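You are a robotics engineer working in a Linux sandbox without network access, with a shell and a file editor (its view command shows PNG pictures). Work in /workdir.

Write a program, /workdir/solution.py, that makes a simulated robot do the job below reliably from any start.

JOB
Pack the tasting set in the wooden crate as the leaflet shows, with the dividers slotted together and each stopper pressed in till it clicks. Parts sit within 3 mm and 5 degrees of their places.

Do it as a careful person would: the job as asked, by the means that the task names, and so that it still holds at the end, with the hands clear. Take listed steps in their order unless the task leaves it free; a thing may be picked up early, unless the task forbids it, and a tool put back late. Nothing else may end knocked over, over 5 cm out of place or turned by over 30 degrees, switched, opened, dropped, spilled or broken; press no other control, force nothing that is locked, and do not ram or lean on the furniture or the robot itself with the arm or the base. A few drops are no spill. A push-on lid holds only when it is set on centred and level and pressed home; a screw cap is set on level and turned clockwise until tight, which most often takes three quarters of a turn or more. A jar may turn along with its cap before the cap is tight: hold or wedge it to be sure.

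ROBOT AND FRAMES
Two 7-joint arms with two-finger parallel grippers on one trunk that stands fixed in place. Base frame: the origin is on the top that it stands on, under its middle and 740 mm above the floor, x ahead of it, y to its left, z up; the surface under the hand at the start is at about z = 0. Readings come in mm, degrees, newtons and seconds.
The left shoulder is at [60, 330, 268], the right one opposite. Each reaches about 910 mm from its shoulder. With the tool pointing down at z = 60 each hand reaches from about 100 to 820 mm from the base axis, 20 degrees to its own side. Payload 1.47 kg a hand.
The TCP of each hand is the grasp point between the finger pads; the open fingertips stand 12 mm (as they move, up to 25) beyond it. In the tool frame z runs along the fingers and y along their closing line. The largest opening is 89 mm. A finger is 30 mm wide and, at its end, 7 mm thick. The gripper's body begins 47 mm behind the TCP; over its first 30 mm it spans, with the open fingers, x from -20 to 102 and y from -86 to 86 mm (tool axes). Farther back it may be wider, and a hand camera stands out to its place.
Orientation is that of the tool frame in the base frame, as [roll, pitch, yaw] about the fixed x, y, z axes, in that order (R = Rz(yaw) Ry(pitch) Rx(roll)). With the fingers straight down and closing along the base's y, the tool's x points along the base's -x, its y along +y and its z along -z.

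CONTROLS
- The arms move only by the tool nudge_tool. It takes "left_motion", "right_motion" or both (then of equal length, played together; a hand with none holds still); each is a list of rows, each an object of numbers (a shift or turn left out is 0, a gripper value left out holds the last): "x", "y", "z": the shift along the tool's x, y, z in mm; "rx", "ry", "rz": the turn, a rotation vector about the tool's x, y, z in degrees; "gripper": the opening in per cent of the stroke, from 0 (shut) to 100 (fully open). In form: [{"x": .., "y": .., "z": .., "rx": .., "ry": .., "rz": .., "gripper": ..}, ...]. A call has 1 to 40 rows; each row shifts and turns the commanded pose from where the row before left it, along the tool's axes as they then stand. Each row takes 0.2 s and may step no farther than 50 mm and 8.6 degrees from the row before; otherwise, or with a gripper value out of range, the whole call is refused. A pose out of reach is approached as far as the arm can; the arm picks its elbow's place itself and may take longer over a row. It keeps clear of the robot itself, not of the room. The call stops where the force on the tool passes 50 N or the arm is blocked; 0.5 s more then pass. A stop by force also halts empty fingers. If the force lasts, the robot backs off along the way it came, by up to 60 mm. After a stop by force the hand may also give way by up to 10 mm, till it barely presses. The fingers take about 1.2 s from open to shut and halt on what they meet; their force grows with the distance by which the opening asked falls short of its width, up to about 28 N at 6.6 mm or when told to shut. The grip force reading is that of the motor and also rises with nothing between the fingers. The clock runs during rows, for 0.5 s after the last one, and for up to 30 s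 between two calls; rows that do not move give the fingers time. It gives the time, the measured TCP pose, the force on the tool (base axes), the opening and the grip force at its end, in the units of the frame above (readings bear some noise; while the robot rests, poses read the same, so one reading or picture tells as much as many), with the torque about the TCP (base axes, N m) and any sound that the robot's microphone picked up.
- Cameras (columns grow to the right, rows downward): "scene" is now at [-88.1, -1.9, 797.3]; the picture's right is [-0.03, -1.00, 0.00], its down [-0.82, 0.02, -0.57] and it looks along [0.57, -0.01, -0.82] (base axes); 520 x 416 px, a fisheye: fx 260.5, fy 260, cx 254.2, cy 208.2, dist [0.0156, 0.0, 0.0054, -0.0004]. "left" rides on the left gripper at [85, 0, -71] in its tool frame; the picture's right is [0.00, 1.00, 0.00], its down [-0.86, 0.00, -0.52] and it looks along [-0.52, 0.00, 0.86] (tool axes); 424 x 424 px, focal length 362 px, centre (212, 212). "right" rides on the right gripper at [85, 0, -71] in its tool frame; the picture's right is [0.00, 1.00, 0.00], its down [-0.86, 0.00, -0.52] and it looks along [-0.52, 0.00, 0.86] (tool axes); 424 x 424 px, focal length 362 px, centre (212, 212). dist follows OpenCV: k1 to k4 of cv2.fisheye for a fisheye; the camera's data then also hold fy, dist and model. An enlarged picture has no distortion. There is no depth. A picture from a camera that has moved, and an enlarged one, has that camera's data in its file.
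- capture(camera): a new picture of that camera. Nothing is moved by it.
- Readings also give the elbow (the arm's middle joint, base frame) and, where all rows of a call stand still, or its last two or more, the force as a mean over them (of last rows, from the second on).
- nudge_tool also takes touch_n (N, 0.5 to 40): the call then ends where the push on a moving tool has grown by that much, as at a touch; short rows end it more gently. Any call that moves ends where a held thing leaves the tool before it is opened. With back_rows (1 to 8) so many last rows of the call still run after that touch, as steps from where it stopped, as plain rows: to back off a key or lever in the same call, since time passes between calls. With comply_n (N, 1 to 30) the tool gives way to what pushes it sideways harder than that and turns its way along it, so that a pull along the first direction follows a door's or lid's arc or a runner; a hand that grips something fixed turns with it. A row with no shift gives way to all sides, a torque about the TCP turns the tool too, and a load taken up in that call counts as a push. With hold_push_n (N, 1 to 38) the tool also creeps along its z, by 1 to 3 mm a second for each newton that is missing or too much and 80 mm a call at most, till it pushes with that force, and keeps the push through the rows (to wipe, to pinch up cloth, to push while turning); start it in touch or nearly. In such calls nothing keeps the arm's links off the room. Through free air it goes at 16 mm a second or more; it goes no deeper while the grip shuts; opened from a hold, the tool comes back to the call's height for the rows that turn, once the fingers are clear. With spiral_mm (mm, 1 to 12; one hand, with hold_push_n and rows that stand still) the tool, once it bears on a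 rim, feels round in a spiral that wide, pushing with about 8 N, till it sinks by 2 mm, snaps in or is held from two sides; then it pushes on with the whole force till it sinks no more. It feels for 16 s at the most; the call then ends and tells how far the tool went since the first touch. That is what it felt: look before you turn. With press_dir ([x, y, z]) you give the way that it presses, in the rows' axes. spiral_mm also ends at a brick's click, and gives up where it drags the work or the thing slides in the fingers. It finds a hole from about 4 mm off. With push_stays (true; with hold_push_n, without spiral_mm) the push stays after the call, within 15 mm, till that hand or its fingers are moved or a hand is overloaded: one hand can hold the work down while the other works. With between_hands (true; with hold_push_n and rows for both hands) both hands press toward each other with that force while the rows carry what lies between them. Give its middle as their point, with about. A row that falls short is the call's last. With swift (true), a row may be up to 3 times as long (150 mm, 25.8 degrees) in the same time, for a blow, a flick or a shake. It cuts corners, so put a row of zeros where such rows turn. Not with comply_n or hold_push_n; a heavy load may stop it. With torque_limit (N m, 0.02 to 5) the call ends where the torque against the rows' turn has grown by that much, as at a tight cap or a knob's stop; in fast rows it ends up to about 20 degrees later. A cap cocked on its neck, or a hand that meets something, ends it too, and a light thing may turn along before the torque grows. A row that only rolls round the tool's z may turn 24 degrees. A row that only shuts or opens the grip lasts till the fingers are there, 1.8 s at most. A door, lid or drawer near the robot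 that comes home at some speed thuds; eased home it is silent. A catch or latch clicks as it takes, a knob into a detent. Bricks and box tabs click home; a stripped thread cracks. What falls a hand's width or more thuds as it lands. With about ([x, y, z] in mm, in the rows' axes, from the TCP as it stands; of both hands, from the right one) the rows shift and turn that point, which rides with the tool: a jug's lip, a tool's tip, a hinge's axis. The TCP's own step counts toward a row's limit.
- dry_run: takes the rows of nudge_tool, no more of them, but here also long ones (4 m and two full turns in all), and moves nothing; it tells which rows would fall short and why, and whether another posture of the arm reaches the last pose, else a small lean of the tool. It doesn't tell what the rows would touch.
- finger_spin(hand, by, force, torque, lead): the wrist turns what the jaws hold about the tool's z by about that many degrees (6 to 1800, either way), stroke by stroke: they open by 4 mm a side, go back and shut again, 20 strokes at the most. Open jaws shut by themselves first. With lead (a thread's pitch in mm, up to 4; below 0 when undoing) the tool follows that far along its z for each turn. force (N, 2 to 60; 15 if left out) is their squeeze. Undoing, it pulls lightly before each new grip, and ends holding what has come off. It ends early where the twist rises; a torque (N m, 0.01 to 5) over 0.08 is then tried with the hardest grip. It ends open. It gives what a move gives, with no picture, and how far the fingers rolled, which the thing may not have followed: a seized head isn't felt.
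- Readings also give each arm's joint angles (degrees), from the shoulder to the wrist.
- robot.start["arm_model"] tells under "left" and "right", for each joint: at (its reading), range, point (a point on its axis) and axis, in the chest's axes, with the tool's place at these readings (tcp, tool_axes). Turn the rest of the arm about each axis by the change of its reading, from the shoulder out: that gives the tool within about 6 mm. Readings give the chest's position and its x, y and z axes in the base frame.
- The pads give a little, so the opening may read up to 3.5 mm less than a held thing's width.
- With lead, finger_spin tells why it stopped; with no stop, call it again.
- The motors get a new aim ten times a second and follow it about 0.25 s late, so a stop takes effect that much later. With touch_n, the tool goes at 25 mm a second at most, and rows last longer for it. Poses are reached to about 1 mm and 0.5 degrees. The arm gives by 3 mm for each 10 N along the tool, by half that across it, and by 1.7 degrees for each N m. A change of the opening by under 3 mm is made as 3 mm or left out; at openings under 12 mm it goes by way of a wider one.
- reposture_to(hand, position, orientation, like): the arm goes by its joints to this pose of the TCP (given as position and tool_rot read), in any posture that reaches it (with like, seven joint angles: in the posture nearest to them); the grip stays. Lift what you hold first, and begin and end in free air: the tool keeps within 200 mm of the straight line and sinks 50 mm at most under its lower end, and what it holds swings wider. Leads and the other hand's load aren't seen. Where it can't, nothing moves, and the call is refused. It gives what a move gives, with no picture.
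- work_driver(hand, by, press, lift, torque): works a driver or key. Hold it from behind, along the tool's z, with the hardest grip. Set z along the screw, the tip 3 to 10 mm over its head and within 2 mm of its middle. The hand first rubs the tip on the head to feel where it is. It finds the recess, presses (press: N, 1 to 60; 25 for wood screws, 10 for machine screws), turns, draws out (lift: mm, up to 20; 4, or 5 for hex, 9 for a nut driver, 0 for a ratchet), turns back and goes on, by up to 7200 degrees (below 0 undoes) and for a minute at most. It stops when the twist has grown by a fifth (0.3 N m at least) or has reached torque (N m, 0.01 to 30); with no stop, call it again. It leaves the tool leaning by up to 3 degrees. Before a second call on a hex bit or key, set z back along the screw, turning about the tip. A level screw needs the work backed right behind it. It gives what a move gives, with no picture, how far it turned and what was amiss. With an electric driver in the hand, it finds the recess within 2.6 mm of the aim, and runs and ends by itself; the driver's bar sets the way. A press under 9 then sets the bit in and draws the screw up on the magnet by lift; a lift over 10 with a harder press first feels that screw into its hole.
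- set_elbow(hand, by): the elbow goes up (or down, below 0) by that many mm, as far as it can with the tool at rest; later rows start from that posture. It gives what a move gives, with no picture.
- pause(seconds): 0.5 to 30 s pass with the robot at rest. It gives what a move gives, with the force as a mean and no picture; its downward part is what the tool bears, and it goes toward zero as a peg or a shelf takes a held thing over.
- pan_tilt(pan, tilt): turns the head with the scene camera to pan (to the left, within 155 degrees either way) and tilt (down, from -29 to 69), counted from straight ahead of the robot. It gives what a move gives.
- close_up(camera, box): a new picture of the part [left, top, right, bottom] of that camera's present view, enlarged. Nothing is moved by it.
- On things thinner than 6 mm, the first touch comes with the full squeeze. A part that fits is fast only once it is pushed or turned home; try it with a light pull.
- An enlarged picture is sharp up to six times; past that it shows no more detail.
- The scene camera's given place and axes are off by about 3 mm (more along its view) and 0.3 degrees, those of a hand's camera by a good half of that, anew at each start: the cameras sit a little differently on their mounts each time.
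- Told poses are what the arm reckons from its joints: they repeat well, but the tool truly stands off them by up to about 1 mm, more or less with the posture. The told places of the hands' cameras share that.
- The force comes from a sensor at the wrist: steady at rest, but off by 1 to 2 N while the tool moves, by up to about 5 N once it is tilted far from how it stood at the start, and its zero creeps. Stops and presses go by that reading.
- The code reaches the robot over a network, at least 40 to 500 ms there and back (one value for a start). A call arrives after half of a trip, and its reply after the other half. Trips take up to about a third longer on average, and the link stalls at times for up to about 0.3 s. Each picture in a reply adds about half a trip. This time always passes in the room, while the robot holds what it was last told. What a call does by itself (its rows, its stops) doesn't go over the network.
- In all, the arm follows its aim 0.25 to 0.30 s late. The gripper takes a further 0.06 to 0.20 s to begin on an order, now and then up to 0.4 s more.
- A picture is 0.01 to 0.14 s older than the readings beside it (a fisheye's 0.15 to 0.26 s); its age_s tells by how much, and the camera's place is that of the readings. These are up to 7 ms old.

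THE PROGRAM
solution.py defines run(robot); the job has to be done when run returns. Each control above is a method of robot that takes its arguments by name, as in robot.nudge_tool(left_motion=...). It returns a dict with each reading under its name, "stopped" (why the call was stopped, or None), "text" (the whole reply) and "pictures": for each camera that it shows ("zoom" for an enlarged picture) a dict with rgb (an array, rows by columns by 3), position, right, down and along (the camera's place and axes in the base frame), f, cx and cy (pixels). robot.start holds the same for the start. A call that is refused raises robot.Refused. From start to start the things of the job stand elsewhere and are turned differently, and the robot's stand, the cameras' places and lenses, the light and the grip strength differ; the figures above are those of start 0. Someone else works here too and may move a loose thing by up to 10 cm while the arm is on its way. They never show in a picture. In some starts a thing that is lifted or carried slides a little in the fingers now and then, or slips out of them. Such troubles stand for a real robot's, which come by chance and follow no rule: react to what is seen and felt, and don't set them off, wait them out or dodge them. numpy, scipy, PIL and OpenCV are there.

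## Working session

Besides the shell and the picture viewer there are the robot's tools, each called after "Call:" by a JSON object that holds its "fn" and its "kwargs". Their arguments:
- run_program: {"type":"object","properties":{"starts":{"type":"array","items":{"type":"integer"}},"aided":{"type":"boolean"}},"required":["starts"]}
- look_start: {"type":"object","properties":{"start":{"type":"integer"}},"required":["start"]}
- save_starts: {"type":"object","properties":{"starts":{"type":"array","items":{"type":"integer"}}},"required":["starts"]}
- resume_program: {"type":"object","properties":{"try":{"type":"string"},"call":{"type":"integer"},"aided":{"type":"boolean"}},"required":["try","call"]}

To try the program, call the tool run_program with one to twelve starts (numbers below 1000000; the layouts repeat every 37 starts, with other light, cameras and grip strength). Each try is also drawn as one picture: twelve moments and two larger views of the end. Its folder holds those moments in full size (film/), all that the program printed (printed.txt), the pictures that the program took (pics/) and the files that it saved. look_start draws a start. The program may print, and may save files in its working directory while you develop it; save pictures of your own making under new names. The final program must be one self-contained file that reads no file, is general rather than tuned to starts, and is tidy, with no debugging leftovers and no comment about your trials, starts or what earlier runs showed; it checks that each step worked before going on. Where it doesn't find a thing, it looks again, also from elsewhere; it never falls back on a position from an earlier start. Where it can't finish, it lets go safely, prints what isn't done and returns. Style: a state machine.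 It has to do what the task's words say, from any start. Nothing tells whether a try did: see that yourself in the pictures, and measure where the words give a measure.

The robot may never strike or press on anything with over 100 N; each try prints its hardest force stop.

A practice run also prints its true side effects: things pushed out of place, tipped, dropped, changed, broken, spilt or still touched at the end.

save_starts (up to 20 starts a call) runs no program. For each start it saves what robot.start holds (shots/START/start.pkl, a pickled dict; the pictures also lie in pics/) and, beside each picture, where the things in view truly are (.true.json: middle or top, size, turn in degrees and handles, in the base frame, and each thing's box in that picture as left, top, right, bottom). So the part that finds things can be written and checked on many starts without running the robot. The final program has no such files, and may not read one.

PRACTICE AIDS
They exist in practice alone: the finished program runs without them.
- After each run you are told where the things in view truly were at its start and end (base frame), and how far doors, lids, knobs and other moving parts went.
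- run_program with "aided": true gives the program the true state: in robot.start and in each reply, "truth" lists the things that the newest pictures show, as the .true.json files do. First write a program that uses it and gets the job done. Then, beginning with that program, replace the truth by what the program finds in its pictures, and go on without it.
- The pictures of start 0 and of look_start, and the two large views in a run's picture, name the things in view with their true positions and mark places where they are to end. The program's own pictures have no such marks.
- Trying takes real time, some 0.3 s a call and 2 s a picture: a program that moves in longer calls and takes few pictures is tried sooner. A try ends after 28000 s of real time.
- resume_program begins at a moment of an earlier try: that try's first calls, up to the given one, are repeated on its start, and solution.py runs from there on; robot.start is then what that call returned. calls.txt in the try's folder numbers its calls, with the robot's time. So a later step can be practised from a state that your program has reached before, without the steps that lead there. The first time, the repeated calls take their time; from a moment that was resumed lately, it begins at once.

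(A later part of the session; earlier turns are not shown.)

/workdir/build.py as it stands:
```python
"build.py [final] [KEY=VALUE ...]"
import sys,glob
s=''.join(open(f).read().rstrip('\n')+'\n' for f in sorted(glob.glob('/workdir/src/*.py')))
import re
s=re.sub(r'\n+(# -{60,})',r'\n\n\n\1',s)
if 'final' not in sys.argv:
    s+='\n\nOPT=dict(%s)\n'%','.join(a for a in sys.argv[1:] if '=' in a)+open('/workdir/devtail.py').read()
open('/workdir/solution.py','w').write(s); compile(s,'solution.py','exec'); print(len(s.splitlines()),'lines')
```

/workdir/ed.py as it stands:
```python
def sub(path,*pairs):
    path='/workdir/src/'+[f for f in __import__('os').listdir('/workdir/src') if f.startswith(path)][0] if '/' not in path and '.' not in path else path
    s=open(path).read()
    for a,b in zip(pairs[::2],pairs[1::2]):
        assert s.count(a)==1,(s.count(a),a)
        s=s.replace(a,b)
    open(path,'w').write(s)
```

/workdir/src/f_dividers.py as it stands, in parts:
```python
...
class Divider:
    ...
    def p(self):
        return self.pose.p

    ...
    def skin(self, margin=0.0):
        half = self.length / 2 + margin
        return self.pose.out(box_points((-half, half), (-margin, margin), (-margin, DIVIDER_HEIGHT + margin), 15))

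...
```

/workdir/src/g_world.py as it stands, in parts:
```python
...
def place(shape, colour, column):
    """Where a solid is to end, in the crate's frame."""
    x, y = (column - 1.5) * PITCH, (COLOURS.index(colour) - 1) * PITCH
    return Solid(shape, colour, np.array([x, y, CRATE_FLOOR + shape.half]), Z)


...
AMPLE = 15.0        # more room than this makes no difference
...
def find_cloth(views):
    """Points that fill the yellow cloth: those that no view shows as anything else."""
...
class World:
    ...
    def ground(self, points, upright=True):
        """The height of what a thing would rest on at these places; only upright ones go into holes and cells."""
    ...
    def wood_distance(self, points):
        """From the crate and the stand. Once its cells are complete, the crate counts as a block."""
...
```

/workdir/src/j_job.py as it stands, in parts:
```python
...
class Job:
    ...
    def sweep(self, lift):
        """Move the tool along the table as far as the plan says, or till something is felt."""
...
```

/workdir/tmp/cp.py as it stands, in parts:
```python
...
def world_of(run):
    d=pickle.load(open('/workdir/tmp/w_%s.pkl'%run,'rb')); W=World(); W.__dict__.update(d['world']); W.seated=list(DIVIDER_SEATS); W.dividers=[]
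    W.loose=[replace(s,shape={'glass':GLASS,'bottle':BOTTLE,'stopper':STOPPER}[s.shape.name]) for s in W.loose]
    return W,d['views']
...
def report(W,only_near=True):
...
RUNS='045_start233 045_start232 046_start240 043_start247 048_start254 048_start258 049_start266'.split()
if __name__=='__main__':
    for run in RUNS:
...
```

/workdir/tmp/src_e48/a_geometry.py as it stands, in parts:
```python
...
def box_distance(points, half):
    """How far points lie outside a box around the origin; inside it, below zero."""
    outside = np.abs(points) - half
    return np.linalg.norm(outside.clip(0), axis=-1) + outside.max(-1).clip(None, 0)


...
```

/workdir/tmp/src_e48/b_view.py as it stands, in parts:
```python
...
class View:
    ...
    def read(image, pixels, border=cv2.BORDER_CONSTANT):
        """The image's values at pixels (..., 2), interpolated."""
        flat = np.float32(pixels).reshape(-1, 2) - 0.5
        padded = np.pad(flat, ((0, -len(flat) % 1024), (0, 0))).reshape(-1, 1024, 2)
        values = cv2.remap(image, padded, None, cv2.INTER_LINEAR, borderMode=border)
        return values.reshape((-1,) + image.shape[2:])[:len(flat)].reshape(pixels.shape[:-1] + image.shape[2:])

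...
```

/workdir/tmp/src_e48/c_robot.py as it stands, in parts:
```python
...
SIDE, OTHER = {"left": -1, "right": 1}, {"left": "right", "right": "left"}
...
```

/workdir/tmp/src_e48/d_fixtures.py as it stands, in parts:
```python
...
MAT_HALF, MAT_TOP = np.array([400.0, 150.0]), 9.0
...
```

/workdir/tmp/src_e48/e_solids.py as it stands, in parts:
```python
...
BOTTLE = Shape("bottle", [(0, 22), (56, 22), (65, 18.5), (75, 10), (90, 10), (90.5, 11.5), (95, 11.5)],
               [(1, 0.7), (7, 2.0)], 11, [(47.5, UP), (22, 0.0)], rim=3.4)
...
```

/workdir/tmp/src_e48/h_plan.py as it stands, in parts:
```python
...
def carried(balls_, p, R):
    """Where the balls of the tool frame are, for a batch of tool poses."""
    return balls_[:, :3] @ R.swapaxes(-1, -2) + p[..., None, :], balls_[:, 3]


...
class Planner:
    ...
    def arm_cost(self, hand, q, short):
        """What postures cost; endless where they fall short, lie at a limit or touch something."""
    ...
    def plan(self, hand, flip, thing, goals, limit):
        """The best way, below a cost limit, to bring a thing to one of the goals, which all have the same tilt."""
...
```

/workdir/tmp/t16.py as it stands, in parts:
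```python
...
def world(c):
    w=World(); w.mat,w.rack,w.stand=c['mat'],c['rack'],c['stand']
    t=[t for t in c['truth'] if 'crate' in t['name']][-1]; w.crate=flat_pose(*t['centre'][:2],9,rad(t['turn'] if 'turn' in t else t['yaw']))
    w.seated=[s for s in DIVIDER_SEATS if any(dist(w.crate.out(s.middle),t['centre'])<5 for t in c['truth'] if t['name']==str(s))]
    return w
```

```bash
cd /workdir && sed -n 1,22p tmp/e10.py | cut -c1-220; sed -n 1,20p tmp/e11.py | cut -c1-220; grep -h "BOTTLE: \[" tmp/e*.py tmp/src*/h_plan.py 2>/dev/null | sort | uniq -c | cut -c1-200; grep -h "HELD.*bottle" runs/04[5-9]*/log.txt | awk '{print}' | cut -c1-170 | shuf -n 12 --random-source=solution.py; grep -n "HELD" devtail.py | cut -c1-400
```

```text
from ed import sub
sub('c','''def tip_reach(gap):''','''def written_like(q, other):
    """Of the two sets of shoulder angles that give a posture, the one nearer to another posture's."""
    twin = np.r_[wrap(q[0] + math.pi), -q[1], wrap(q[2] + math.pi), q[3:]]
    return min(q, twin, key=lambda angles: np.abs(angles - other).sum())


def tip_reach(gap):''')
sub('h','''        for knots in ([q_start, q_goal], [q_start, READY[hand], q_goal])[:1 if is_flipped(q_goal) else 2]:
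            q = np.vstack([q_start] + [np.linspace''','''        for knots in ([q_goal], [READY[hand], q_goal])[:1 if is_flipped(q_goal) else 2]:
            knots.insert(0, written_like(q_start, knots[0]))
            q = np.vstack(knots[:1] + [np.linspace''',
'''        ways = [(8.0 * i, hand, False) for i, hand in enumerate(hands)]
''','''        ways = [(extra, hand, False) for hand, extra in (DIVIDER_HANDS if isinstance(thing, Divider) else SOLID_HANDS).items()]
''',
'def best_plan(self, hands, thing, stages):','def best_plan(self, thing, stages):',
'''READY = {''','''DIVIDER_HANDS, SOLID_HANDS = {"left": 0.0, "right": 16.0}, {"right": 0.0, "left": 8.0}     # what the use of each costs
READY = {''',
'''if grasp.lever * math.sin(thing.tilt) < 33]''','''
                       if grasp.lever * max(math.sin(end.tilt) for end in (thing, goals[0])) < 27]''',
'''for grasp in self.grasps[thing.shape] \n''','''for grasp in self.grasps[thing.shape]\n''')
sub('j','self.plan_for(options, ["left", "right"])','self.plan_for(options)',
from ed import sub
sub('h','''BOTTLE: [(84, 0, 8, 0), (44, 0, 11, 1.5), (30, 0, 11, 1.5), (16, 0, 11, 3)],''',
'''BOTTLE: [(84, 0, 8, 0), (44, 0, 11, 1.5), (37, 0, 11, 2), (16, 0, 11, 3)],''',
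'''for x in (12, -12)]}
''','''for x in (12, -12)]}
MOST_LEVER = {GLASS: 27.0, BOTTLE: 12.0, STOPPER: 12.0}     # held farther beside its middle, it may swing in the fingers
''',
'''    put: Station

''','''    put: Station
    dragged: bool = False

''',
'''                        replace(grasp, thing=replace(grasp.thing, colour=thing.colour)))
                       for grasp in self.grasps[thing.shape]
                       if grasp.lever * max(math.sin(end.tilt) for end in (thing, goals[0])) < 27]''',
'''                        grasp) for grasp in self.grasps[thing.shape, thing.colour]
                       if grasp.lever * max(math.sin(end.tilt) for end in (thing, goals[0])) < MOST_LEVER[thing.shape]]''',
'''        self.grasps = {shape: solid_grasps(shape) for shape in GRIPS}
''','''        self.grasps = {kind: solid_grasps(*kind) for kind in world.unseen()}
     15          BOTTLE: [(84, 0, 8, 0), (44, 0, 11, 1.5), (37, 0, 11, 2), (16, 0, 11, 3), (84, 8, 6, 9), (84, -8, 6, 9)],
      1 '''BOTTLE: [(84, 0, 8, 0), (44, 0, 11, 1.5), (37, 0, 11, 2), (16, 0, 11, 3)],''',
      1 sub('h','''BOTTLE: [(84, 0, 8, 0), (44, 0, 11, 1.5), (30, 0, 11, 1.5), (16, 0, 11, 3)],''',
718/1368   HELD orange bottle [ 405.3 -103.5  152.5] ax [-0.96, -0.06, 0.29] changed 0.6 err [ 0.3 -0.5  3.5] tilt 60 gap 44.2
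462/767   HELD green bottle [ 484.6 -429.7  119. ] ax [-0.0, -0.0, 1.0] changed 0.3 err [-0.4 -0.7 -3. ] tilt 3 gap 43.7
724/1376   HELD orange bottle [ 604.6 -519.3  118.2] ax [0.0, -0.0, 1.0] changed 0.6 err [-0.4 -4.3  0.2] tilt 14 gap 44.2
520/862   HELD orange bottle [ 186.5 -432.7   91.1] ax [-0.29, -0.96, 0.05] changed 0.3 err [ 0.5  2.3 -0.9] tilt 90 gap 43.2
428/717   HELD orange bottle [ 158.6 -224.1   88.2] ax [-0.99, 0.17, -0.01] changed 0.3 err [-2.4 -0.1 -1.8] tilt 90 gap 43.7
457/758   HELD green bottle [ 465.4 -439.9   91.9] ax [0.01, -1.0, 0.03] changed 0.3 err [-0.6  4.1 -1.1] tilt 90 gap 43.7
398/662   HELD orange bottle [ 271.5 -427.1   89.3] ax [-0.05, -1.0, -0.0] changed 0.5 err [-0.5 -2.1 -1.7] tilt 90 gap 42.9
611/1172   HELD orange bottle [ 578.  -323.    89.6] ax [-0.72, -0.7, 0.02] changed 0.3 err [ 3.   1.  -1.4] tilt 90 gap 43.2
360/626   HELD green bottle [ 475.6 -366.8   90.7] ax [0.4, -0.92, 0.01] changed 0.4 err [-1.4  4.2 -0.3] tilt 90 gap 43.3
421/842   HELD orange bottle [ 589.9 -490.6  118.1] ax [0.0, -0.0, 1.0] changed 0.2 err [ 0.9  2.4 -0.9] tilt 1 gap 42.9
425/701   HELD green bottle [ 463.6 -377.5   91.1] ax [0.1, -1.0, -0.01] changed 0.4 err [ 0.6  2.5 -0.9] tilt 90 gap 43.3
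482/805   HELD orange bottle [ 591.1 -313.5   91.6] ax [0.01, 1.0, -0.0] changed 1.0 err [ 0.1 -3.5 -0.4] tilt 90 gap 43.2
116:            if ch>2.5 or 2.5<e<25: rec.log('  HELD',d(x),'changed %.1f'%ch,near(x),'gap',job.arms.gap(job.hand))
```

```bash
cd /workdir && cat > tmp/e50.py <<'EOF'
from ed import sub
sub('g','''        self.cloth = None
''','''        self.cloth = cKDTree([[5000, 0, 0]])
        self.cloth_berth = 3.0                      # a fold that gets between the fingers would be carried along
''','''        if self.cloth is not None:
            least, most = self.cloth.mins, self.cloth.maxes
            near = box_distance(points - (least + most) / 2, (most - least) / 2) - sizes < enough
            nearest[near] = np.minimum(nearest[near], self.cloth.query(points[near])[0] - sizes[near])
        room[low] = nearest
''','''        if cloth:
            least, most, sizes = self.cloth.mins, self.cloth.maxes, sizes + self.cloth_berth
            near = box_distance(points - (least + most) / 2, (most - least) / 2) - sizes < enough
            nearest[near] = np.minimum(nearest[near], self.cloth.query(points[near])[0] - sizes[near])
        room[low] = nearest
''','def room(self, centres, radii, without=None, enough=AMPLE):','def room(self, centres, radii, without=None, enough=AMPLE, cloth=True):')
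sub('h','''(16, 0, 11, 3), (84, 8, 6, 9), (84, -8, 6, 9)],''','''(16, 0, 11, 3), (8, 0, 11, 7),
                  (84, 8, 6, 9), (84, -8, 6, 9)],''',
'''                room = np.minimum(room, 4 + self.world.room(*carried(load, p + back * way, R), without).min(1))
''','''                lifted = carried(load, p + back * way, R)
                room = np.minimum(room, 4 + self.world.room(*lifted, without, cloth=False).min(1))
''',
'''        """The best way to draw a solid along the table, out of a tight place."""
''','''        """The best way to draw a solid out of a tight place: along the table or onto the mat, and out of the cloth."""
''',
'''        space = np.minimum(world.room(skin, 0.0, solid, 70.0), world.wood_distance(skin)).min(-1)
        free = (space.min(1) > 0) & (world.ground(skin).max((1, 2)) <= world.ground(solid.skin()).max())
''','''        space = np.minimum(world.room(skin, 0.0, solid, 70.0, cloth=False), world.wood_distance(skin)).min(-1)
        from_cloth = world.cloth.query(skin)[0]
        rise = (world.ground(skin).max((1, 2)) - world.ground(solid.skin()).max()).clip(0)
        toll = rise + 600 * (from_cloth < 5).mean((1, 2)) - 0.4 * np.minimum(space, from_cloth.min(-1))[:, -1]
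        free, lifts = (space.min(1) > 0) & (rise <= MAT_TOP), rise[:, None] * Z
        shifts, ways = shifts + lifts, ways + lifts[:, None]
''',
'''                cost = np.where(free & (room > 1), extra + self.arm_cost(hand, q, short) - 0.4 * space[:, -1], np.inf)
''','''                cost = np.where(free & (room > 1), extra + toll + self.arm_cost(hand, q, short), np.inf)
''')
sub('j','''        world.cloth = cKDTree(cloth) if len(cloth) else None
''','''        world.cloth = cKDTree(cloth) if len(cloth) else world.cloth
''','''        self.sweep(2.0)
''','''        self.sweep(2.0 + self.plan.put.target.p[2] - self.plan.pick.target.p[2])
''','''        self.planner.failed = {hand: [] for hand in SIDE}
        raise''','''        self.planner.failed = {hand: [] for hand in SIDE}
        self.world.cloth_berth -= 2.5
        raise''')
EOF
PYTHONPATH=. python3 tmp/e50.py; sed -i 's/W=World(); W.__dict__.update(d\[.world.\]);/W=World(); W.__dict__.update(d["world"]);/' tmp/cp.py; grep -n "cloth" src/*.py | cut -c1-150; python3 tmp/cp.py | grep -v '^ -[0-9]'
```

```text
src/g_world.py:40:def find_cloth(views):
src/g_world.py:41:    """Points that fill the yellow cloth: those that no view shows as anything else."""
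src/g_world.py:46:        cloth = cv2.morphologyEx(view.mask("yellow"), cv2.MORPH_CLOSE, np.ones((9, 9)))
src/g_world.py:48:        yellow = yellow + view.at(cloth * view.free, grid)
src/g_world.py:49:        other = other + view.at((1 - cloth - glass).clip(0) * view.free, grid)
src/g_world.py:58:        self.cloth = cKDTree([[5000, 0, 0]])
src/g_world.py:59:        self.cloth_berth = 3.0                      # a fold that gets between the fingers would be carried along
src/g_world.py:141:    def room(self, centres, radii, without=None, enough=AMPLE, cloth=True):
src/g_world.py:163:        if cloth:
src/g_world.py:164:            least, most, sizes = self.cloth.mins, self.cloth.maxes, sizes + self.cloth_berth
src/g_world.py:166:            nearest[near] = np.minimum(nearest[near], self.cloth.query(points[near])[0] - sizes[near])
src/h_plan.py:215:                room = np.minimum(room, 4 + self.world.room(*lifted, without, cloth=False).min(1))
src/h_plan.py:261:        """The best way to draw a solid out of a tight place: along the table or onto the mat, and out of the cloth."""
src/h_plan.py:266:        space = np.minimum(world.room(skin, 0.0, solid, 70.0, cloth=False), world.wood_distance(skin)).min(-1)
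src/h_plan.py:267:        from_cloth = world.cloth.query(skin)[0]
src/h_plan.py:269:        toll = rise + 600 * (from_cloth < 5).mean((1, 2)) - 0.4 * np.minimum(space, from_cloth.min(-1))[:, -1]
src/j_job.py:401:        cloth = find_cloth(views)
src/j_job.py:402:        world.cloth = cKDTree(cloth) if len(cloth) else world.cloth
src/j_job.py:557:        self.world.cloth_berth -= 2.5
045_start233 11
9138 [ 216. -622.    3.] [ 426. -430.  111.]
    blue bottle [ 374.3 -442.9   24.1] NO PLAN
    orange bottle [ 297.3 -446.5   24.5] drag right cost 24 grip at 16 z [0.03, -0.54, -0.84] way [0.0, 0.0, 1.0] fingers 8.1 hand 9.1 to [ 297.3 -356.5   33.5] 13s
045_start232 10
8833 [ 168. -574.    3.] [ 378. -382.  111.]
    blue bottle [ 326.3 -393.    25.6] drag right cost 32 grip at 8 z [-0.23, 0.23, -0.94] way [0.23, -0.23, 0.94] fingers 14.5 hand 5.3 to [ 326.3 -343.    34.6] 10s
046_start240 18
9328 [ 216. -622.    3.] [ 420. -436.  111.]
    blue bottle [ 324.1 -434.    25.4] drag right cost 11 grip at 16 z [-0.01, -0.08, -1.0] way [0.0, 0.0, 1.0] fingers 18.3 hand 18.3 to [ 324.1 -344.    34.4] 11s
    green bottle [ 464.1 -445.    21.5] rest right cost 13 grip at 37 z [0.01, -0.29, -0.96] way [0.0, 0.0, 1.0] fingers 15.1 hand 12.2 to [ 530. -475.   23.] 3s
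    orange bottle [ 183.7 -437.1   21.1] rest right cost 28 grip at 44 z [0.17, 0.65, -0.74] way [0.0, 0.0, 1.0] fingers 19.9 hand 19.9 to [ 590.  -475.    48.5] 3s
043_start247 25
9029 [ 216. -574.    3.] [ 426. -382.  111.]
    blue bottle [ 387.3 -395.6   25. ] drag right cost 21 grip at 8 z [0.01, -0.12, -0.99] way [0.0, 0.0, 1.0] fingers 12.9 hand 12.9 to [ 387.3 -305.6   34. ] 7s
    orange bottle [ 249.9 -375.2   20. ] rest right cost 24 grip at 44 z [-0.26, 0.04, -0.97] way [0.26, -0.04, 0.97] fingers 8.5 hand 8.5 to [ 530. -385.   23.] 7s
048_start254 32
9712 [ 216. -622.    3.] [ 420. -436.  111.]
    blue bottle [ 406.3 -450.9   22.4] drag right cost 23 grip at 8 z [-0.0, -0.06, -1.0] way [0.0, 0.0, 1.0] fingers 11.6 hand 6.7 to [ 431.3 -407.6   31.4] 7s
048_start258 36
8574 [ 216. -526.    3.] [ 426. -334.  111.]
    blue bottle [ 377.4 -348.7   24.2] drag right cost 23 grip at 8 z [0.01, -0.11, -0.99] way [0.0, 0.0, 1.0] fingers 7.3 hand 7.3 to [ 377.4 -258.7   33.2] 7s
049_start266 7
8861 [ 216. -520.    3.] [ 420. -334.  111.]
    blue bottle [ 409.8 -349.6   23.2] drag right cost 11 grip at 8 z [-0.0, -0.03, -1.0] way [0.0, 0.0, 1.0] fingers 10.7 hand 10.9 to [ 499.8 -349.6   23.2] 6s
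    orange bottle [ 205.2 -339.5   21.5] rest right cost 31 grip at 44 z [0.04, 0.49, -0.87] way [0.0, 0.0, 1.0] fingers 19.2 hand 19.2 to [ 605.  -295.    48.5] 6s
```

```bash
cd /workdir && cat > tmp/cp2.py <<'EOF'
exec(open('/workdir/tmp/cp.py').read().split("if __name__")[0])
W,V=world_of(RUNS[0]); C=find_cloth(V[:6]); W.cloth=cKDTree(C)
W.loose=[s for s in W.loose if not (s.shape is BOTTLE and s.colour=='green')]
print('no green'); report(W)
W.loose=[s for s in W.loose if not (s.shape is BOTTLE and s.colour=='orange')]
print('no orange'); report(W)
EOF
python3 tmp/cp2.py; python3 build.py most=6 stop='"press_stopper"'
```

```text
no green
    blue bottle [ 374.3 -442.9   24.1] drag right cost 23 grip at 8 z [0.01, -0.06, -1.0] way [0.0, 0.0, 1.0] fingers 10.2 hand 10.2 to [ 374.3 -392.9   33.1] 7s
    orange bottle [ 297.3 -446.5   24.5] drag right cost 24 grip at 16 z [0.03, -0.54, -0.84] way [0.0, 0.0, 1.0] fingers 8.1 hand 9.1 to [ 297.3 -356.5   33.5] 14s
no orange
    blue bottle [ 374.3 -442.9   24.1] drag right cost 23 grip at 8 z [0.01, -0.06, -1.0] way [0.0, 0.0, 1.0] fingers 10.2 hand 10.2 to [ 374.3 -392.9   33.1] 7s
3029 lines
```

Call:
{"fn": "run_program", "kwargs": {"starts": [270,233,269,240,247,254,258,266], "aided": true}}

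```text
start 270: the program ran to its end; ended at 1442 s after 767 calls; force stops 0; side effects: none; picture: runs/052_start270/film.png
truly, at the start (base frame, mm): wooden crate middle [365.0, 30.0, 35.0], turned -90.0 degrees; long divider middle [405.0, 298.0, 32.0], turned -90.0 degrees; long divider middle [445.0, 298.0, 32.0], turned -90.0 degrees; short divider middle [285.0, 290.0, 32.0], turned -90.0 degrees; short divider middle [325.0, 290.0, 32.0], turned -90.0 degrees; short divider middle [365.0, 290.0, 32.0], turned -90.0 degrees; blue bottle middle [374.0, -443.0, 25.0], turned 11.0 degrees; blue shot glass middle [178.0, -163.0, 30.0], turned 145.0 degrees; blue shot glass middle [357.0, -206.0, 39.0], turned 90.0 degrees; blue shot glass middle [556.0, -273.0, 20.0], turned -91.0 degrees; green bottle middle [441.0, -366.0, 57.0], turned 173.0 degrees; green shot glass middle [207.0, -327.0, 39.0], turned 179.0 degrees; green shot glass middle [332.0, -136.0, 39.0], turned -169.0 degrees; green shot glass middle [444.0, -206.0, 39.0], turned 90.0 degrees; orange bottle middle [298.0, -447.0, 26.0], turned -176.0 degrees; orange shot glass middle [421.0, -137.0, 39.0], turned 153.0 degrees
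truly, at the end (base frame, mm): wooden crate middle [365.0, 30.0, 35.0], turned -90.0 degrees; long divider middle [394.0, 30.0, 38.0], turned -90.0 degrees; long divider middle [337.0, 31.0, 38.0], turned -90.0 degrees; short divider middle [366.0, 87.0, 38.0], turned -180.0 degrees; short divider middle [366.0, 30.0, 38.0], turned 180.0 degrees; short divider middle [366.0, -27.0, 38.0], turned 180.0 degrees; blue bottle middle [422.0, 117.0, 63.0], turned 154.0 degrees; blue shot glass middle [178.0, -163.0, 30.0], turned 145.0 degrees; blue shot glass middle [357.0, -206.0, 39.0], turned 90.0 degrees; blue shot glass middle [556.0, -273.0, 20.0], turned -91.0 degrees; green bottle middle [366.0, 115.0, 63.0], turned -175.0 degrees; green shot glass middle [207.0, -327.0, 39.0], turned 179.0 degrees; green shot glass middle [332.0, -136.0, 39.0], turned -168.0 degrees; green shot glass middle [444.0, -206.0, 39.0], turned 90.0 degrees; orange bottle middle [309.0, 115.0, 63.0], turned -149.0 degrees; orange shot glass middle [421.0, -137.0, 39.0], turned 153.0 degrees
Trouble in state take: stopped in row 5 (right hand): the held thing left the tool; the commanded pose is now the measured one
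Not done: orange glass not packed, orange glass not packed, orange glass not packed, green glass not packed, green glass not packed, green glass not packed, blue glass not packed, blue glass not packed, blue glass not packed, stopper of the orange bottle not clicked in, stopper of the green bottle not clicked in, stopper of the blue bottle not clicked in
calls 767 clock 1441.6 cpu 135

start 233: the program ran to its end; ended at 1706 s after 984 calls; force stops 0; side effects: none; picture: runs/052_start233/film.png
truly, at the start (base frame, mm): wooden crate middle [365.0, 30.0, 35.0], turned -90.0 degrees; long divider middle [405.0, 298.0, 32.0], turned -90.0 degrees; long divider middle [445.0, 298.0, 32.0], turned -90.0 degrees; short divider middle [285.0, 290.0, 32.0], turned -90.0 degrees; short divider middle [325.0, 290.0, 32.0], turned -90.0 degrees; short divider middle [365.0, 290.0, 32.0], turned -90.0 degrees; blue bottle middle [374.0, -443.0, 25.0], turned 11.0 degrees; blue shot glass middle [178.0, -163.0, 30.0], turned 145.0 degrees; blue shot glass middle [357.0, -206.0, 39.0], turned 90.0 degrees; blue shot glass middle [556.0, -272.0, 20.0], turned -91.0 degrees; green bottle middle [441.0, -366.0, 57.0], turned 173.0 degrees; green shot glass middle [207.0, -327.0, 39.0], turned 179.0 degrees; green shot glass middle [332.0, -136.0, 39.0], turned -168.0 degrees; green shot glass middle [444.0, -206.0, 39.0], turned 90.0 degrees; orange bottle middle [298.0, -447.0, 26.0], turned -176.0 degrees; orange shot glass middle [421.0, -137.0, 39.0], turned 153.0 degrees
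truly, at the end (base frame, mm): wooden crate middle [365.0, 30.0, 35.0], turned -90.0 degrees; long divider middle [394.0, 29.0, 38.0], turned -90.0 degrees; long divider middle [337.0, 29.0, 38.0], turned 90.0 degrees; short divider middle [365.0, 87.0, 38.0], turned -180.0 degrees; short divider middle [366.0, 29.0, 38.0], turned -180.0 degrees; short divider middle [366.0, -28.0, 38.0], turned -180.0 degrees; blue bottle middle [422.0, 116.0, 63.0], turned 157.0 degrees; blue shot glass middle [178.0, -163.0, 30.0], turned 145.0 degrees; blue shot glass middle [357.0, -206.0, 39.0], turned 90.0 degrees; blue shot glass middle [556.0, -272.0, 20.0], turned -91.0 degrees; green bottle middle [364.0, 116.0, 63.0], turned 173.0 degrees; green shot glass middle [207.0, -327.0, 39.0], turned 179.0 degrees; green shot glass middle [332.0, -136.0, 39.0], turned -168.0 degrees; green shot glass middle [444.0, -206.0, 39.0], turned 90.0 degrees; orange bottle middle [308.0, 116.0, 63.0], turned 169.0 degrees; orange shot glass middle [421.0, -137.0, 39.0], turned 153.0 degrees
Trouble in state carry: stopped in row 13 (left hand): the held thing left the tool; the commanded pose is now the measured one
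Trouble in state take: stopped in row 5 (left hand): the held thing left the tool; the commanded pose is now the measured one
Trouble in state take: stopped in row 5 (left hand): the held thing left the tool; the commanded pose is now the measured one
Not done: orange glass not packed, orange glass not packed, orange glass not packed, green glass not packed, green glass not packed, green glass not packed, blue glass not packed, blue glass not packed, blue glass not packed, stopper of the orange bottle not clicked in, stopper of the green bottle not clicked in, stopper of the blue bottle not clicked in
calls 984 clock 1705.7 cpu 164

start 269: the program ran to its end; ended at 1026 s after 621 calls; force stops 0; side effects: none; picture: runs/052_start269/film.png
truly, at the start (base frame, mm): wooden crate middle [315.0, 80.0, 35.0], turned -90.0 degrees; long divider middle [355.0, 348.0, 32.0], turned -90.0 degrees; long divider middle [395.0, 348.0, 32.0], turned -90.0 degrees; short divider middle [235.0, 340.0, 32.0], turned -90.0 degrees; short divider middle [275.0, 340.0, 32.0], turned -90.0 degrees; short divider middle [315.0, 340.0, 32.0], turned -90.0 degrees; blue bottle middle [327.0, -394.0, 27.0], turned -176.0 degrees; blue shot glass middle [83.0, -116.0, 30.0], turned -94.0 degrees; blue shot glass middle [307.0, -156.0, 39.0], turned 90.0 degrees; blue shot glass middle [518.0, -299.0, 20.0], turned -76.0 degrees; green bottle middle [394.0, -284.0, 57.0], turned 90.0 degrees; green shot glass middle [184.0, -101.0, 39.0], turned 178.0 degrees; green shot glass middle [307.0, -92.0, 39.0], turned 90.0 degrees; green shot glass middle [394.0, -156.0, 39.0], turned 90.0 degrees; orange bottle middle [220.0, -284.0, 57.0], turned 90.0 degrees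; orange shot glass middle [394.0, -92.0, 39.0], turned 90.0 degrees
truly, at the end (base frame, mm): wooden crate middle [317.0, 80.0, 35.0], turned -90.0 degrees; long divider middle [346.0, 80.0, 38.0], turned -90.0 degrees; long divider middle [289.0, 79.0, 38.0], turned -90.0 degrees; short divider middle [318.0, 137.0, 38.0], turned -180.0 degrees; short divider middle [318.0, 80.0, 38.0], turned -180.0 degrees; short divider middle [318.0, 23.0, 38.0], turned -180.0 degrees; blue bottle middle [374.0, 166.0, 63.0], turned -96.0 degrees; blue shot glass middle [83.0, -116.0, 30.0], turned -94.0 degrees; blue shot glass middle [307.0, -156.0, 39.0], turned 90.0 degrees; blue shot glass middle [518.0, -299.0, 20.0], turned -76.0 degrees; green bottle middle [318.0, 164.0, 63.0], turned 90.0 degrees; green shot glass middle [184.0, -101.0, 39.0], turned 178.0 degrees; green shot glass middle [307.0, -92.0, 39.0], turned 90.0 degrees; green shot glass middle [394.0, -156.0, 39.0], turned 90.0 degrees; orange bottle middle [260.0, 165.0, 63.0], turned 90.0 degrees; orange shot glass middle [357.0, -83.0, 39.0], turned 100.0 degrees
Not done: orange glass not packed, orange glass not packed, orange glass not packed, green glass not packed, green glass not packed, green glass not packed, blue glass not packed, blue glass not packed, blue glass not packed, stopper of the orange bottle not clicked in, stopper of the green bottle not clicked in, stopper of the blue bottle not clicked in
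calls 621 clock 1026.0 cpu 62

start 240: the program ran to its end; ended at 998 s after 607 calls; force stops 0; side effects: none; picture: runs/052_start240/film.png
truly, at the start (base frame, mm): wooden crate middle [365.0, 30.0, 35.0], turned -90.0 degrees; long divider middle [405.0, 298.0, 32.0], turned -90.0 degrees; long divider middle [445.0, 298.0, 32.0], turned -90.0 degrees; short divider middle [285.0, 290.0, 32.0], turned -90.0 degrees; short divider middle [325.0, 290.0, 32.0], turned -90.0 degrees; short divider middle [365.0, 290.0, 32.0], turned -90.0 degrees; blue bottle middle [326.0, -432.0, 29.0], turned -13.0 degrees; blue shot glass middle [262.0, -183.0, 39.0], turned 128.0 degrees; blue shot glass middle [502.0, -244.0, 39.0], turned 84.0 degrees; blue shot glass middle [556.0, -342.0, 20.0], turned 72.0 degrees; green bottle middle [466.0, -444.0, 22.0], turned -179.0 degrees; green shot glass middle [245.0, -283.0, 39.0], turned -4.0 degrees; green shot glass middle [357.0, -142.0, 39.0], turned 90.0 degrees; green shot glass middle [444.0, -206.0, 39.0], turned 90.0 degrees; orange bottle middle [186.0, -436.0, 22.0], turned 164.0 degrees; orange shot glass middle [444.0, -142.0, 39.0], turned 90.0 degrees
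truly, at the end (base frame, mm): wooden crate middle [367.0, 29.0, 35.0], turned -90.0 degrees; long divider middle [395.0, 29.0, 38.0], turned -90.0 degrees; long divider middle [338.0, 28.0, 38.0], turned -90.0 degrees; short divider middle [367.0, 85.0, 38.0], turned -180.0 degrees; short divider middle [367.0, 28.0, 38.0], turned 180.0 degrees; short divider middle [367.0, -29.0, 38.0], turned -180.0 degrees; blue bottle middle [423.0, 116.0, 63.0], turned -106.0 degrees; blue shot glass middle [262.0, -183.0, 39.0], turned 128.0 degrees; blue shot glass middle [502.0, -244.0, 39.0], turned 84.0 degrees; blue shot glass middle [556.0, -342.0, 20.0], turned 72.0 degrees; green bottle middle [365.0, 115.0, 63.0], turned 163.0 degrees; green shot glass middle [245.0, -283.0, 39.0], turned -4.0 degrees; green shot glass middle [357.0, -142.0, 39.0], turned 90.0 degrees; green shot glass middle [444.0, -206.0, 39.0], turned 90.0 degrees; orange bottle middle [309.0, 115.0, 63.0], turned 56.0 degrees; orange shot glass middle [444.0, -142.0, 39.0], turned 90.0 degrees
Not done: orange glass not packed, orange glass not packed, orange glass not packed, green glass not packed, green glass not packed, green glass not packed, blue glass not packed, blue glass not packed, blue glass not packed, stopper of the orange bottle not clicked in, stopper of the green bottle not clicked in, stopper of the blue bottle not clicked in
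calls 607 clock 997.6 cpu 81

start 247: the program ran to its end; ended at 1356 s after 674 calls; force stops 0; side effects: none; picture: runs/052_start247/film.png
truly, at the start (base frame, mm): wooden crate middle [365.0, 80.0, 35.0], turned -90.0 degrees; long divider middle [405.0, 348.0, 32.0], turned -90.0 degrees; long divider middle [445.0, 348.0, 32.0], turned -90.0 degrees; short divider middle [285.0, 340.0, 32.0], turned -90.0 degrees; short divider middle [325.0, 340.0, 32.0], turned -90.0 degrees; short divider middle [365.0, 340.0, 32.0], turned -90.0 degrees; blue bottle middle [386.0, -395.0, 27.0], turned 179.0 degrees; blue shot glass middle [242.0, -127.0, 39.0], turned 87.0 degrees; blue shot glass middle [357.0, -156.0, 39.0], turned 90.0 degrees; blue shot glass middle [463.0, -276.0, 39.0], turned -99.0 degrees; green bottle middle [503.0, -212.0, 57.0], turned 11.0 degrees; green shot glass middle [150.0, -236.0, 20.0], turned 109.0 degrees; green shot glass middle [357.0, -92.0, 39.0], turned 90.0 degrees; green shot glass middle [444.0, -156.0, 39.0], turned 90.0 degrees; orange bottle middle [249.0, -375.0, 22.0], turned 176.0 degrees; orange shot glass middle [444.0, -92.0, 39.0], turned 90.0 degrees
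truly, at the end (base frame, mm): wooden crate middle [369.0, 80.0, 35.0], turned -90.0 degrees; long divider middle [398.0, 80.0, 38.0], turned -90.0 degrees; long divider middle [341.0, 80.0, 38.0], turned -90.0 degrees; short divider middle [369.0, 137.0, 38.0], turned -180.0 degrees; short divider middle [369.0, 80.0, 38.0], turned -180.0 degrees; short divider middle [369.0, 23.0, 38.0], turned 180.0 degrees; blue bottle middle [426.0, 165.0, 63.0], turned -34.0 degrees; blue shot glass middle [242.0, -127.0, 39.0], turned 87.0 degrees; blue shot glass middle [357.0, -156.0, 39.0], turned 90.0 degrees; blue shot glass middle [463.0, -276.0, 39.0], turned -99.0 degrees; green bottle middle [368.0, 165.0, 63.0], turned 8.0 degrees; green shot glass middle [150.0, -236.0, 20.0], turned 109.0 degrees; green shot glass middle [357.0, -92.0, 39.0], turned 90.0 degrees; green shot glass middle [444.0, -156.0, 39.0], turned 90.0 degrees; orange bottle middle [312.0, 165.0, 63.0], turned 98.0 degrees; orange shot glass middle [444.0, -92.0, 39.0], turned 90.0 degrees
Not done: orange glass not packed, orange glass not packed, orange glass not packed, green glass not packed, green glass not packed, green glass not packed, blue glass not packed, blue glass not packed, blue glass not packed, stopper of the orange bottle not clicked in, stopper of the green bottle not clicked in, stopper of the blue bottle not clicked in
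calls 674 clock 1356.2 cpu 74

start 254: the program ran to its end; ended at 1064 s after 596 calls; force stops 0; side effects: none; picture: runs/052_start254/film.png
truly, at the start (base frame, mm): wooden crate middle [365.0, 30.0, 35.0], turned -90.0 degrees; long divider middle [405.0, 298.0, 32.0], turned -90.0 degrees; long divider middle [445.0, 298.0, 32.0], turned -90.0 degrees; short divider middle [285.0, 290.0, 32.0], turned -90.0 degrees; short divider middle [325.0, 290.0, 32.0], turned -90.0 degrees; short divider middle [365.0, 290.0, 32.0], turned -90.0 degrees; blue bottle middle [406.0, -449.0, 23.0], turned -11.0 degrees; blue shot glass middle [250.0, -149.0, 39.0], turned -14.0 degrees; blue shot glass middle [564.0, -305.0, 19.0], turned 88.0 degrees; blue shot glass middle [426.0, -284.0, 39.0], turned -154.0 degrees; green bottle middle [494.0, -428.0, 22.0], turned -1.0 degrees; green shot glass middle [151.0, -221.0, 19.0], turned -85.0 degrees; green shot glass middle [357.0, -142.0, 39.0], turned 90.0 degrees; green shot glass middle [444.0, -206.0, 39.0], turned 90.0 degrees; orange bottle middle [151.0, -385.0, 48.0], turned -138.0 degrees; orange shot glass middle [444.0, -142.0, 39.0], turned 90.0 degrees
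truly, at the end (base frame, mm): wooden crate middle [367.0, 30.0, 35.0], turned -90.0 degrees; long divider middle [396.0, 29.0, 38.0], turned -90.0 degrees; long divider middle [339.0, 29.0, 38.0], turned -90.0 degrees; short divider middle [368.0, 86.0, 38.0], turned 180.0 degrees; short divider middle [367.0, 30.0, 38.0], turned -180.0 degrees; short divider middle [368.0, -28.0, 38.0], turned -180.0 degrees; blue bottle middle [425.0, 116.0, 63.0], turned -95.0 degrees; blue shot glass middle [250.0, -149.0, 39.0], turned -14.0 degrees; blue shot glass middle [564.0, -305.0, 19.0], turned 88.0 degrees; blue shot glass middle [426.0, -284.0, 39.0], turned -154.0 degrees; green bottle middle [366.0, 115.0, 63.0], turned -52.0 degrees; green shot glass middle [151.0, -221.0, 19.0], turned -85.0 degrees; green shot glass middle [357.0, -142.0, 39.0], turned 90.0 degrees; green shot glass middle [444.0, -206.0, 39.0], turned 90.0 degrees; orange bottle middle [309.0, 115.0, 63.0], turned -142.0 degrees; orange shot glass middle [444.0, -142.0, 39.0], turned 90.0 degrees
Not done: orange glass not packed, orange glass not packed, orange glass not packed, green glass not packed, green glass not packed, green glass not packed, blue glass not packed, blue glass not packed, blue glass not packed, stopper of the orange bottle not clicked in, stopper of the green bottle not clicked in, stopper of the blue bottle not clicked in
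calls 596 clock 1063.9 cpu 58

start 258: the program ran to its end; ended at 1000 s after 585 calls; force stops 0; side effects: none; picture: runs/052_start258/film.png
truly, at the start (base frame, mm): wooden crate middle [365.0, 130.0, 35.0], turned -90.0 degrees; long divider middle [405.0, 398.0, 32.0], turned -90.0 degrees; long divider middle [445.0, 398.0, 32.0], turned -90.0 degrees; short divider middle [285.0, 390.0, 32.0], turned -90.0 degrees; short divider middle [325.0, 390.0, 32.0], turned -90.0 degrees; short divider middle [365.0, 390.0, 32.0], turned -90.0 degrees; blue bottle middle [377.0, -348.0, 26.0], turned -86.0 degrees; blue shot glass middle [155.0, -77.0, 19.0], turned 94.0 degrees; blue shot glass middle [357.0, -106.0, 39.0], turned 90.0 degrees; blue shot glass middle [444.0, -170.0, 39.0], turned 90.0 degrees; green bottle middle [492.0, -240.0, 57.0], turned -19.0 degrees; green shot glass middle [268.0, -45.0, 39.0], turned -168.0 degrees; green shot glass middle [357.0, -42.0, 39.0], turned 90.0 degrees; green shot glass middle [444.0, -106.0, 39.0], turned 90.0 degrees; orange bottle middle [270.0, -234.0, 57.0], turned 90.0 degrees; orange shot glass middle [444.0, -42.0, 39.0], turned 90.0 degrees
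truly, at the end (base frame, mm): wooden crate middle [366.0, 130.0, 35.0], turned -90.0 degrees; long divider middle [395.0, 129.0, 38.0], turned -90.0 degrees; long divider middle [338.0, 129.0, 38.0], turned -90.0 degrees; short divider middle [367.0, 186.0, 38.0], turned 180.0 degrees; short divider middle [366.0, 129.0, 38.0], turned -180.0 degrees; short divider middle [367.0, 72.0, 38.0], turned 180.0 degrees; blue bottle middle [422.0, 215.0, 63.0], turned 82.0 degrees; blue shot glass middle [155.0, -77.0, 19.0], turned 94.0 degrees; blue shot glass middle [357.0, -106.0, 39.0], turned 90.0 degrees; blue shot glass middle [444.0, -170.0, 39.0], turned 90.0 degrees; green bottle middle [365.0, 216.0, 63.0], turned -20.0 degrees; green shot glass middle [268.0, -45.0, 39.0], turned -168.0 degrees; green shot glass middle [357.0, -42.0, 39.0], turned 90.0 degrees; green shot glass middle [444.0, -106.0, 39.0], turned 90.0 degrees; orange bottle middle [309.0, 215.0, 63.0], turned 90.0 degrees; orange shot glass middle [444.0, -42.0, 39.0], turned 90.0 degrees
Not done: orange glass not packed, orange glass not packed, orange glass not packed, green glass not packed, green glass not packed, green glass not packed, blue glass not packed, blue glass not packed, blue glass not packed, stopper of the orange bottle not clicked in, stopper of the green bottle not clicked in, stopper of the blue bottle not clicked in
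calls 585 clock 999.8 cpu 61

start 266: the program ran to its end; ended at 1244 s after 641 calls; force stops 0; side effects: none; picture: runs/052_start266/film.png
truly, at the start (base frame, mm): wooden crate middle [365.0, 130.0, 35.0], turned -90.0 degrees; long divider middle [405.0, 398.0, 32.0], turned -90.0 degrees; long divider middle [445.0, 398.0, 32.0], turned -90.0 degrees; short divider middle [285.0, 390.0, 32.0], turned -90.0 degrees; short divider middle [325.0, 390.0, 32.0], turned -90.0 degrees; short divider middle [365.0, 390.0, 32.0], turned -90.0 degrees; blue bottle middle [411.0, -350.0, 24.0], turned 172.0 degrees; blue shot glass middle [117.0, -103.0, 30.0], turned 41.0 degrees; blue shot glass middle [357.0, -106.0, 39.0], turned 90.0 degrees; blue shot glass middle [444.0, -170.0, 39.0], turned 90.0 degrees; green bottle middle [494.0, -254.0, 57.0], turned -121.0 degrees; green shot glass middle [260.0, -188.0, 39.0], turned -90.0 degrees; green shot glass middle [357.0, -42.0, 39.0], turned 90.0 degrees; green shot glass middle [560.0, -144.0, 20.0], turned 89.0 degrees; orange bottle middle [206.0, -340.0, 22.0], turned 175.0 degrees; orange shot glass middle [444.0, -42.0, 39.0], turned 90.0 degrees
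truly, at the end (base frame, mm): wooden crate middle [366.0, 130.0, 35.0], turned -90.0 degrees; long divider middle [395.0, 129.0, 38.0], turned -90.0 degrees; long divider middle [338.0, 129.0, 38.0], turned -90.0 degrees; short divider middle [366.0, 187.0, 38.0], turned -180.0 degrees; short divider middle [366.0, 130.0, 38.0], turned -180.0 degrees; short divider middle [366.0, 72.0, 38.0], turned -180.0 degrees; blue bottle middle [423.0, 216.0, 63.0], turned 154.0 degrees; blue shot glass middle [117.0, -103.0, 30.0], turned 41.0 degrees; blue shot glass middle [357.0, -106.0, 39.0], turned 90.0 degrees; blue shot glass middle [444.0, -170.0, 39.0], turned 90.0 degrees; green bottle middle [365.0, 215.0, 63.0], turned -122.0 degrees; green shot glass middle [260.0, -188.0, 39.0], turned -90.0 degrees; green shot glass middle [357.0, -42.0, 39.0], turned 90.0 degrees; green shot glass middle [560.0, -144.0, 20.0], turned 89.0 degrees; orange bottle middle [308.0, 216.0, 63.0], turned 96.0 degrees; orange shot glass middle [444.0, -42.0, 39.0], turned 90.0 degrees
Not done: orange glass not packed, orange glass not packed, orange glass not packed, green glass not packed, green glass not packed, green glass not packed, blue glass not packed, blue glass not packed, blue glass not packed, stopper of the orange bottle not clicked in, stopper of the green bottle not clicked in, stopper of the blue bottle not clicked in
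calls 641 clock 1244.2 cpu 93
```

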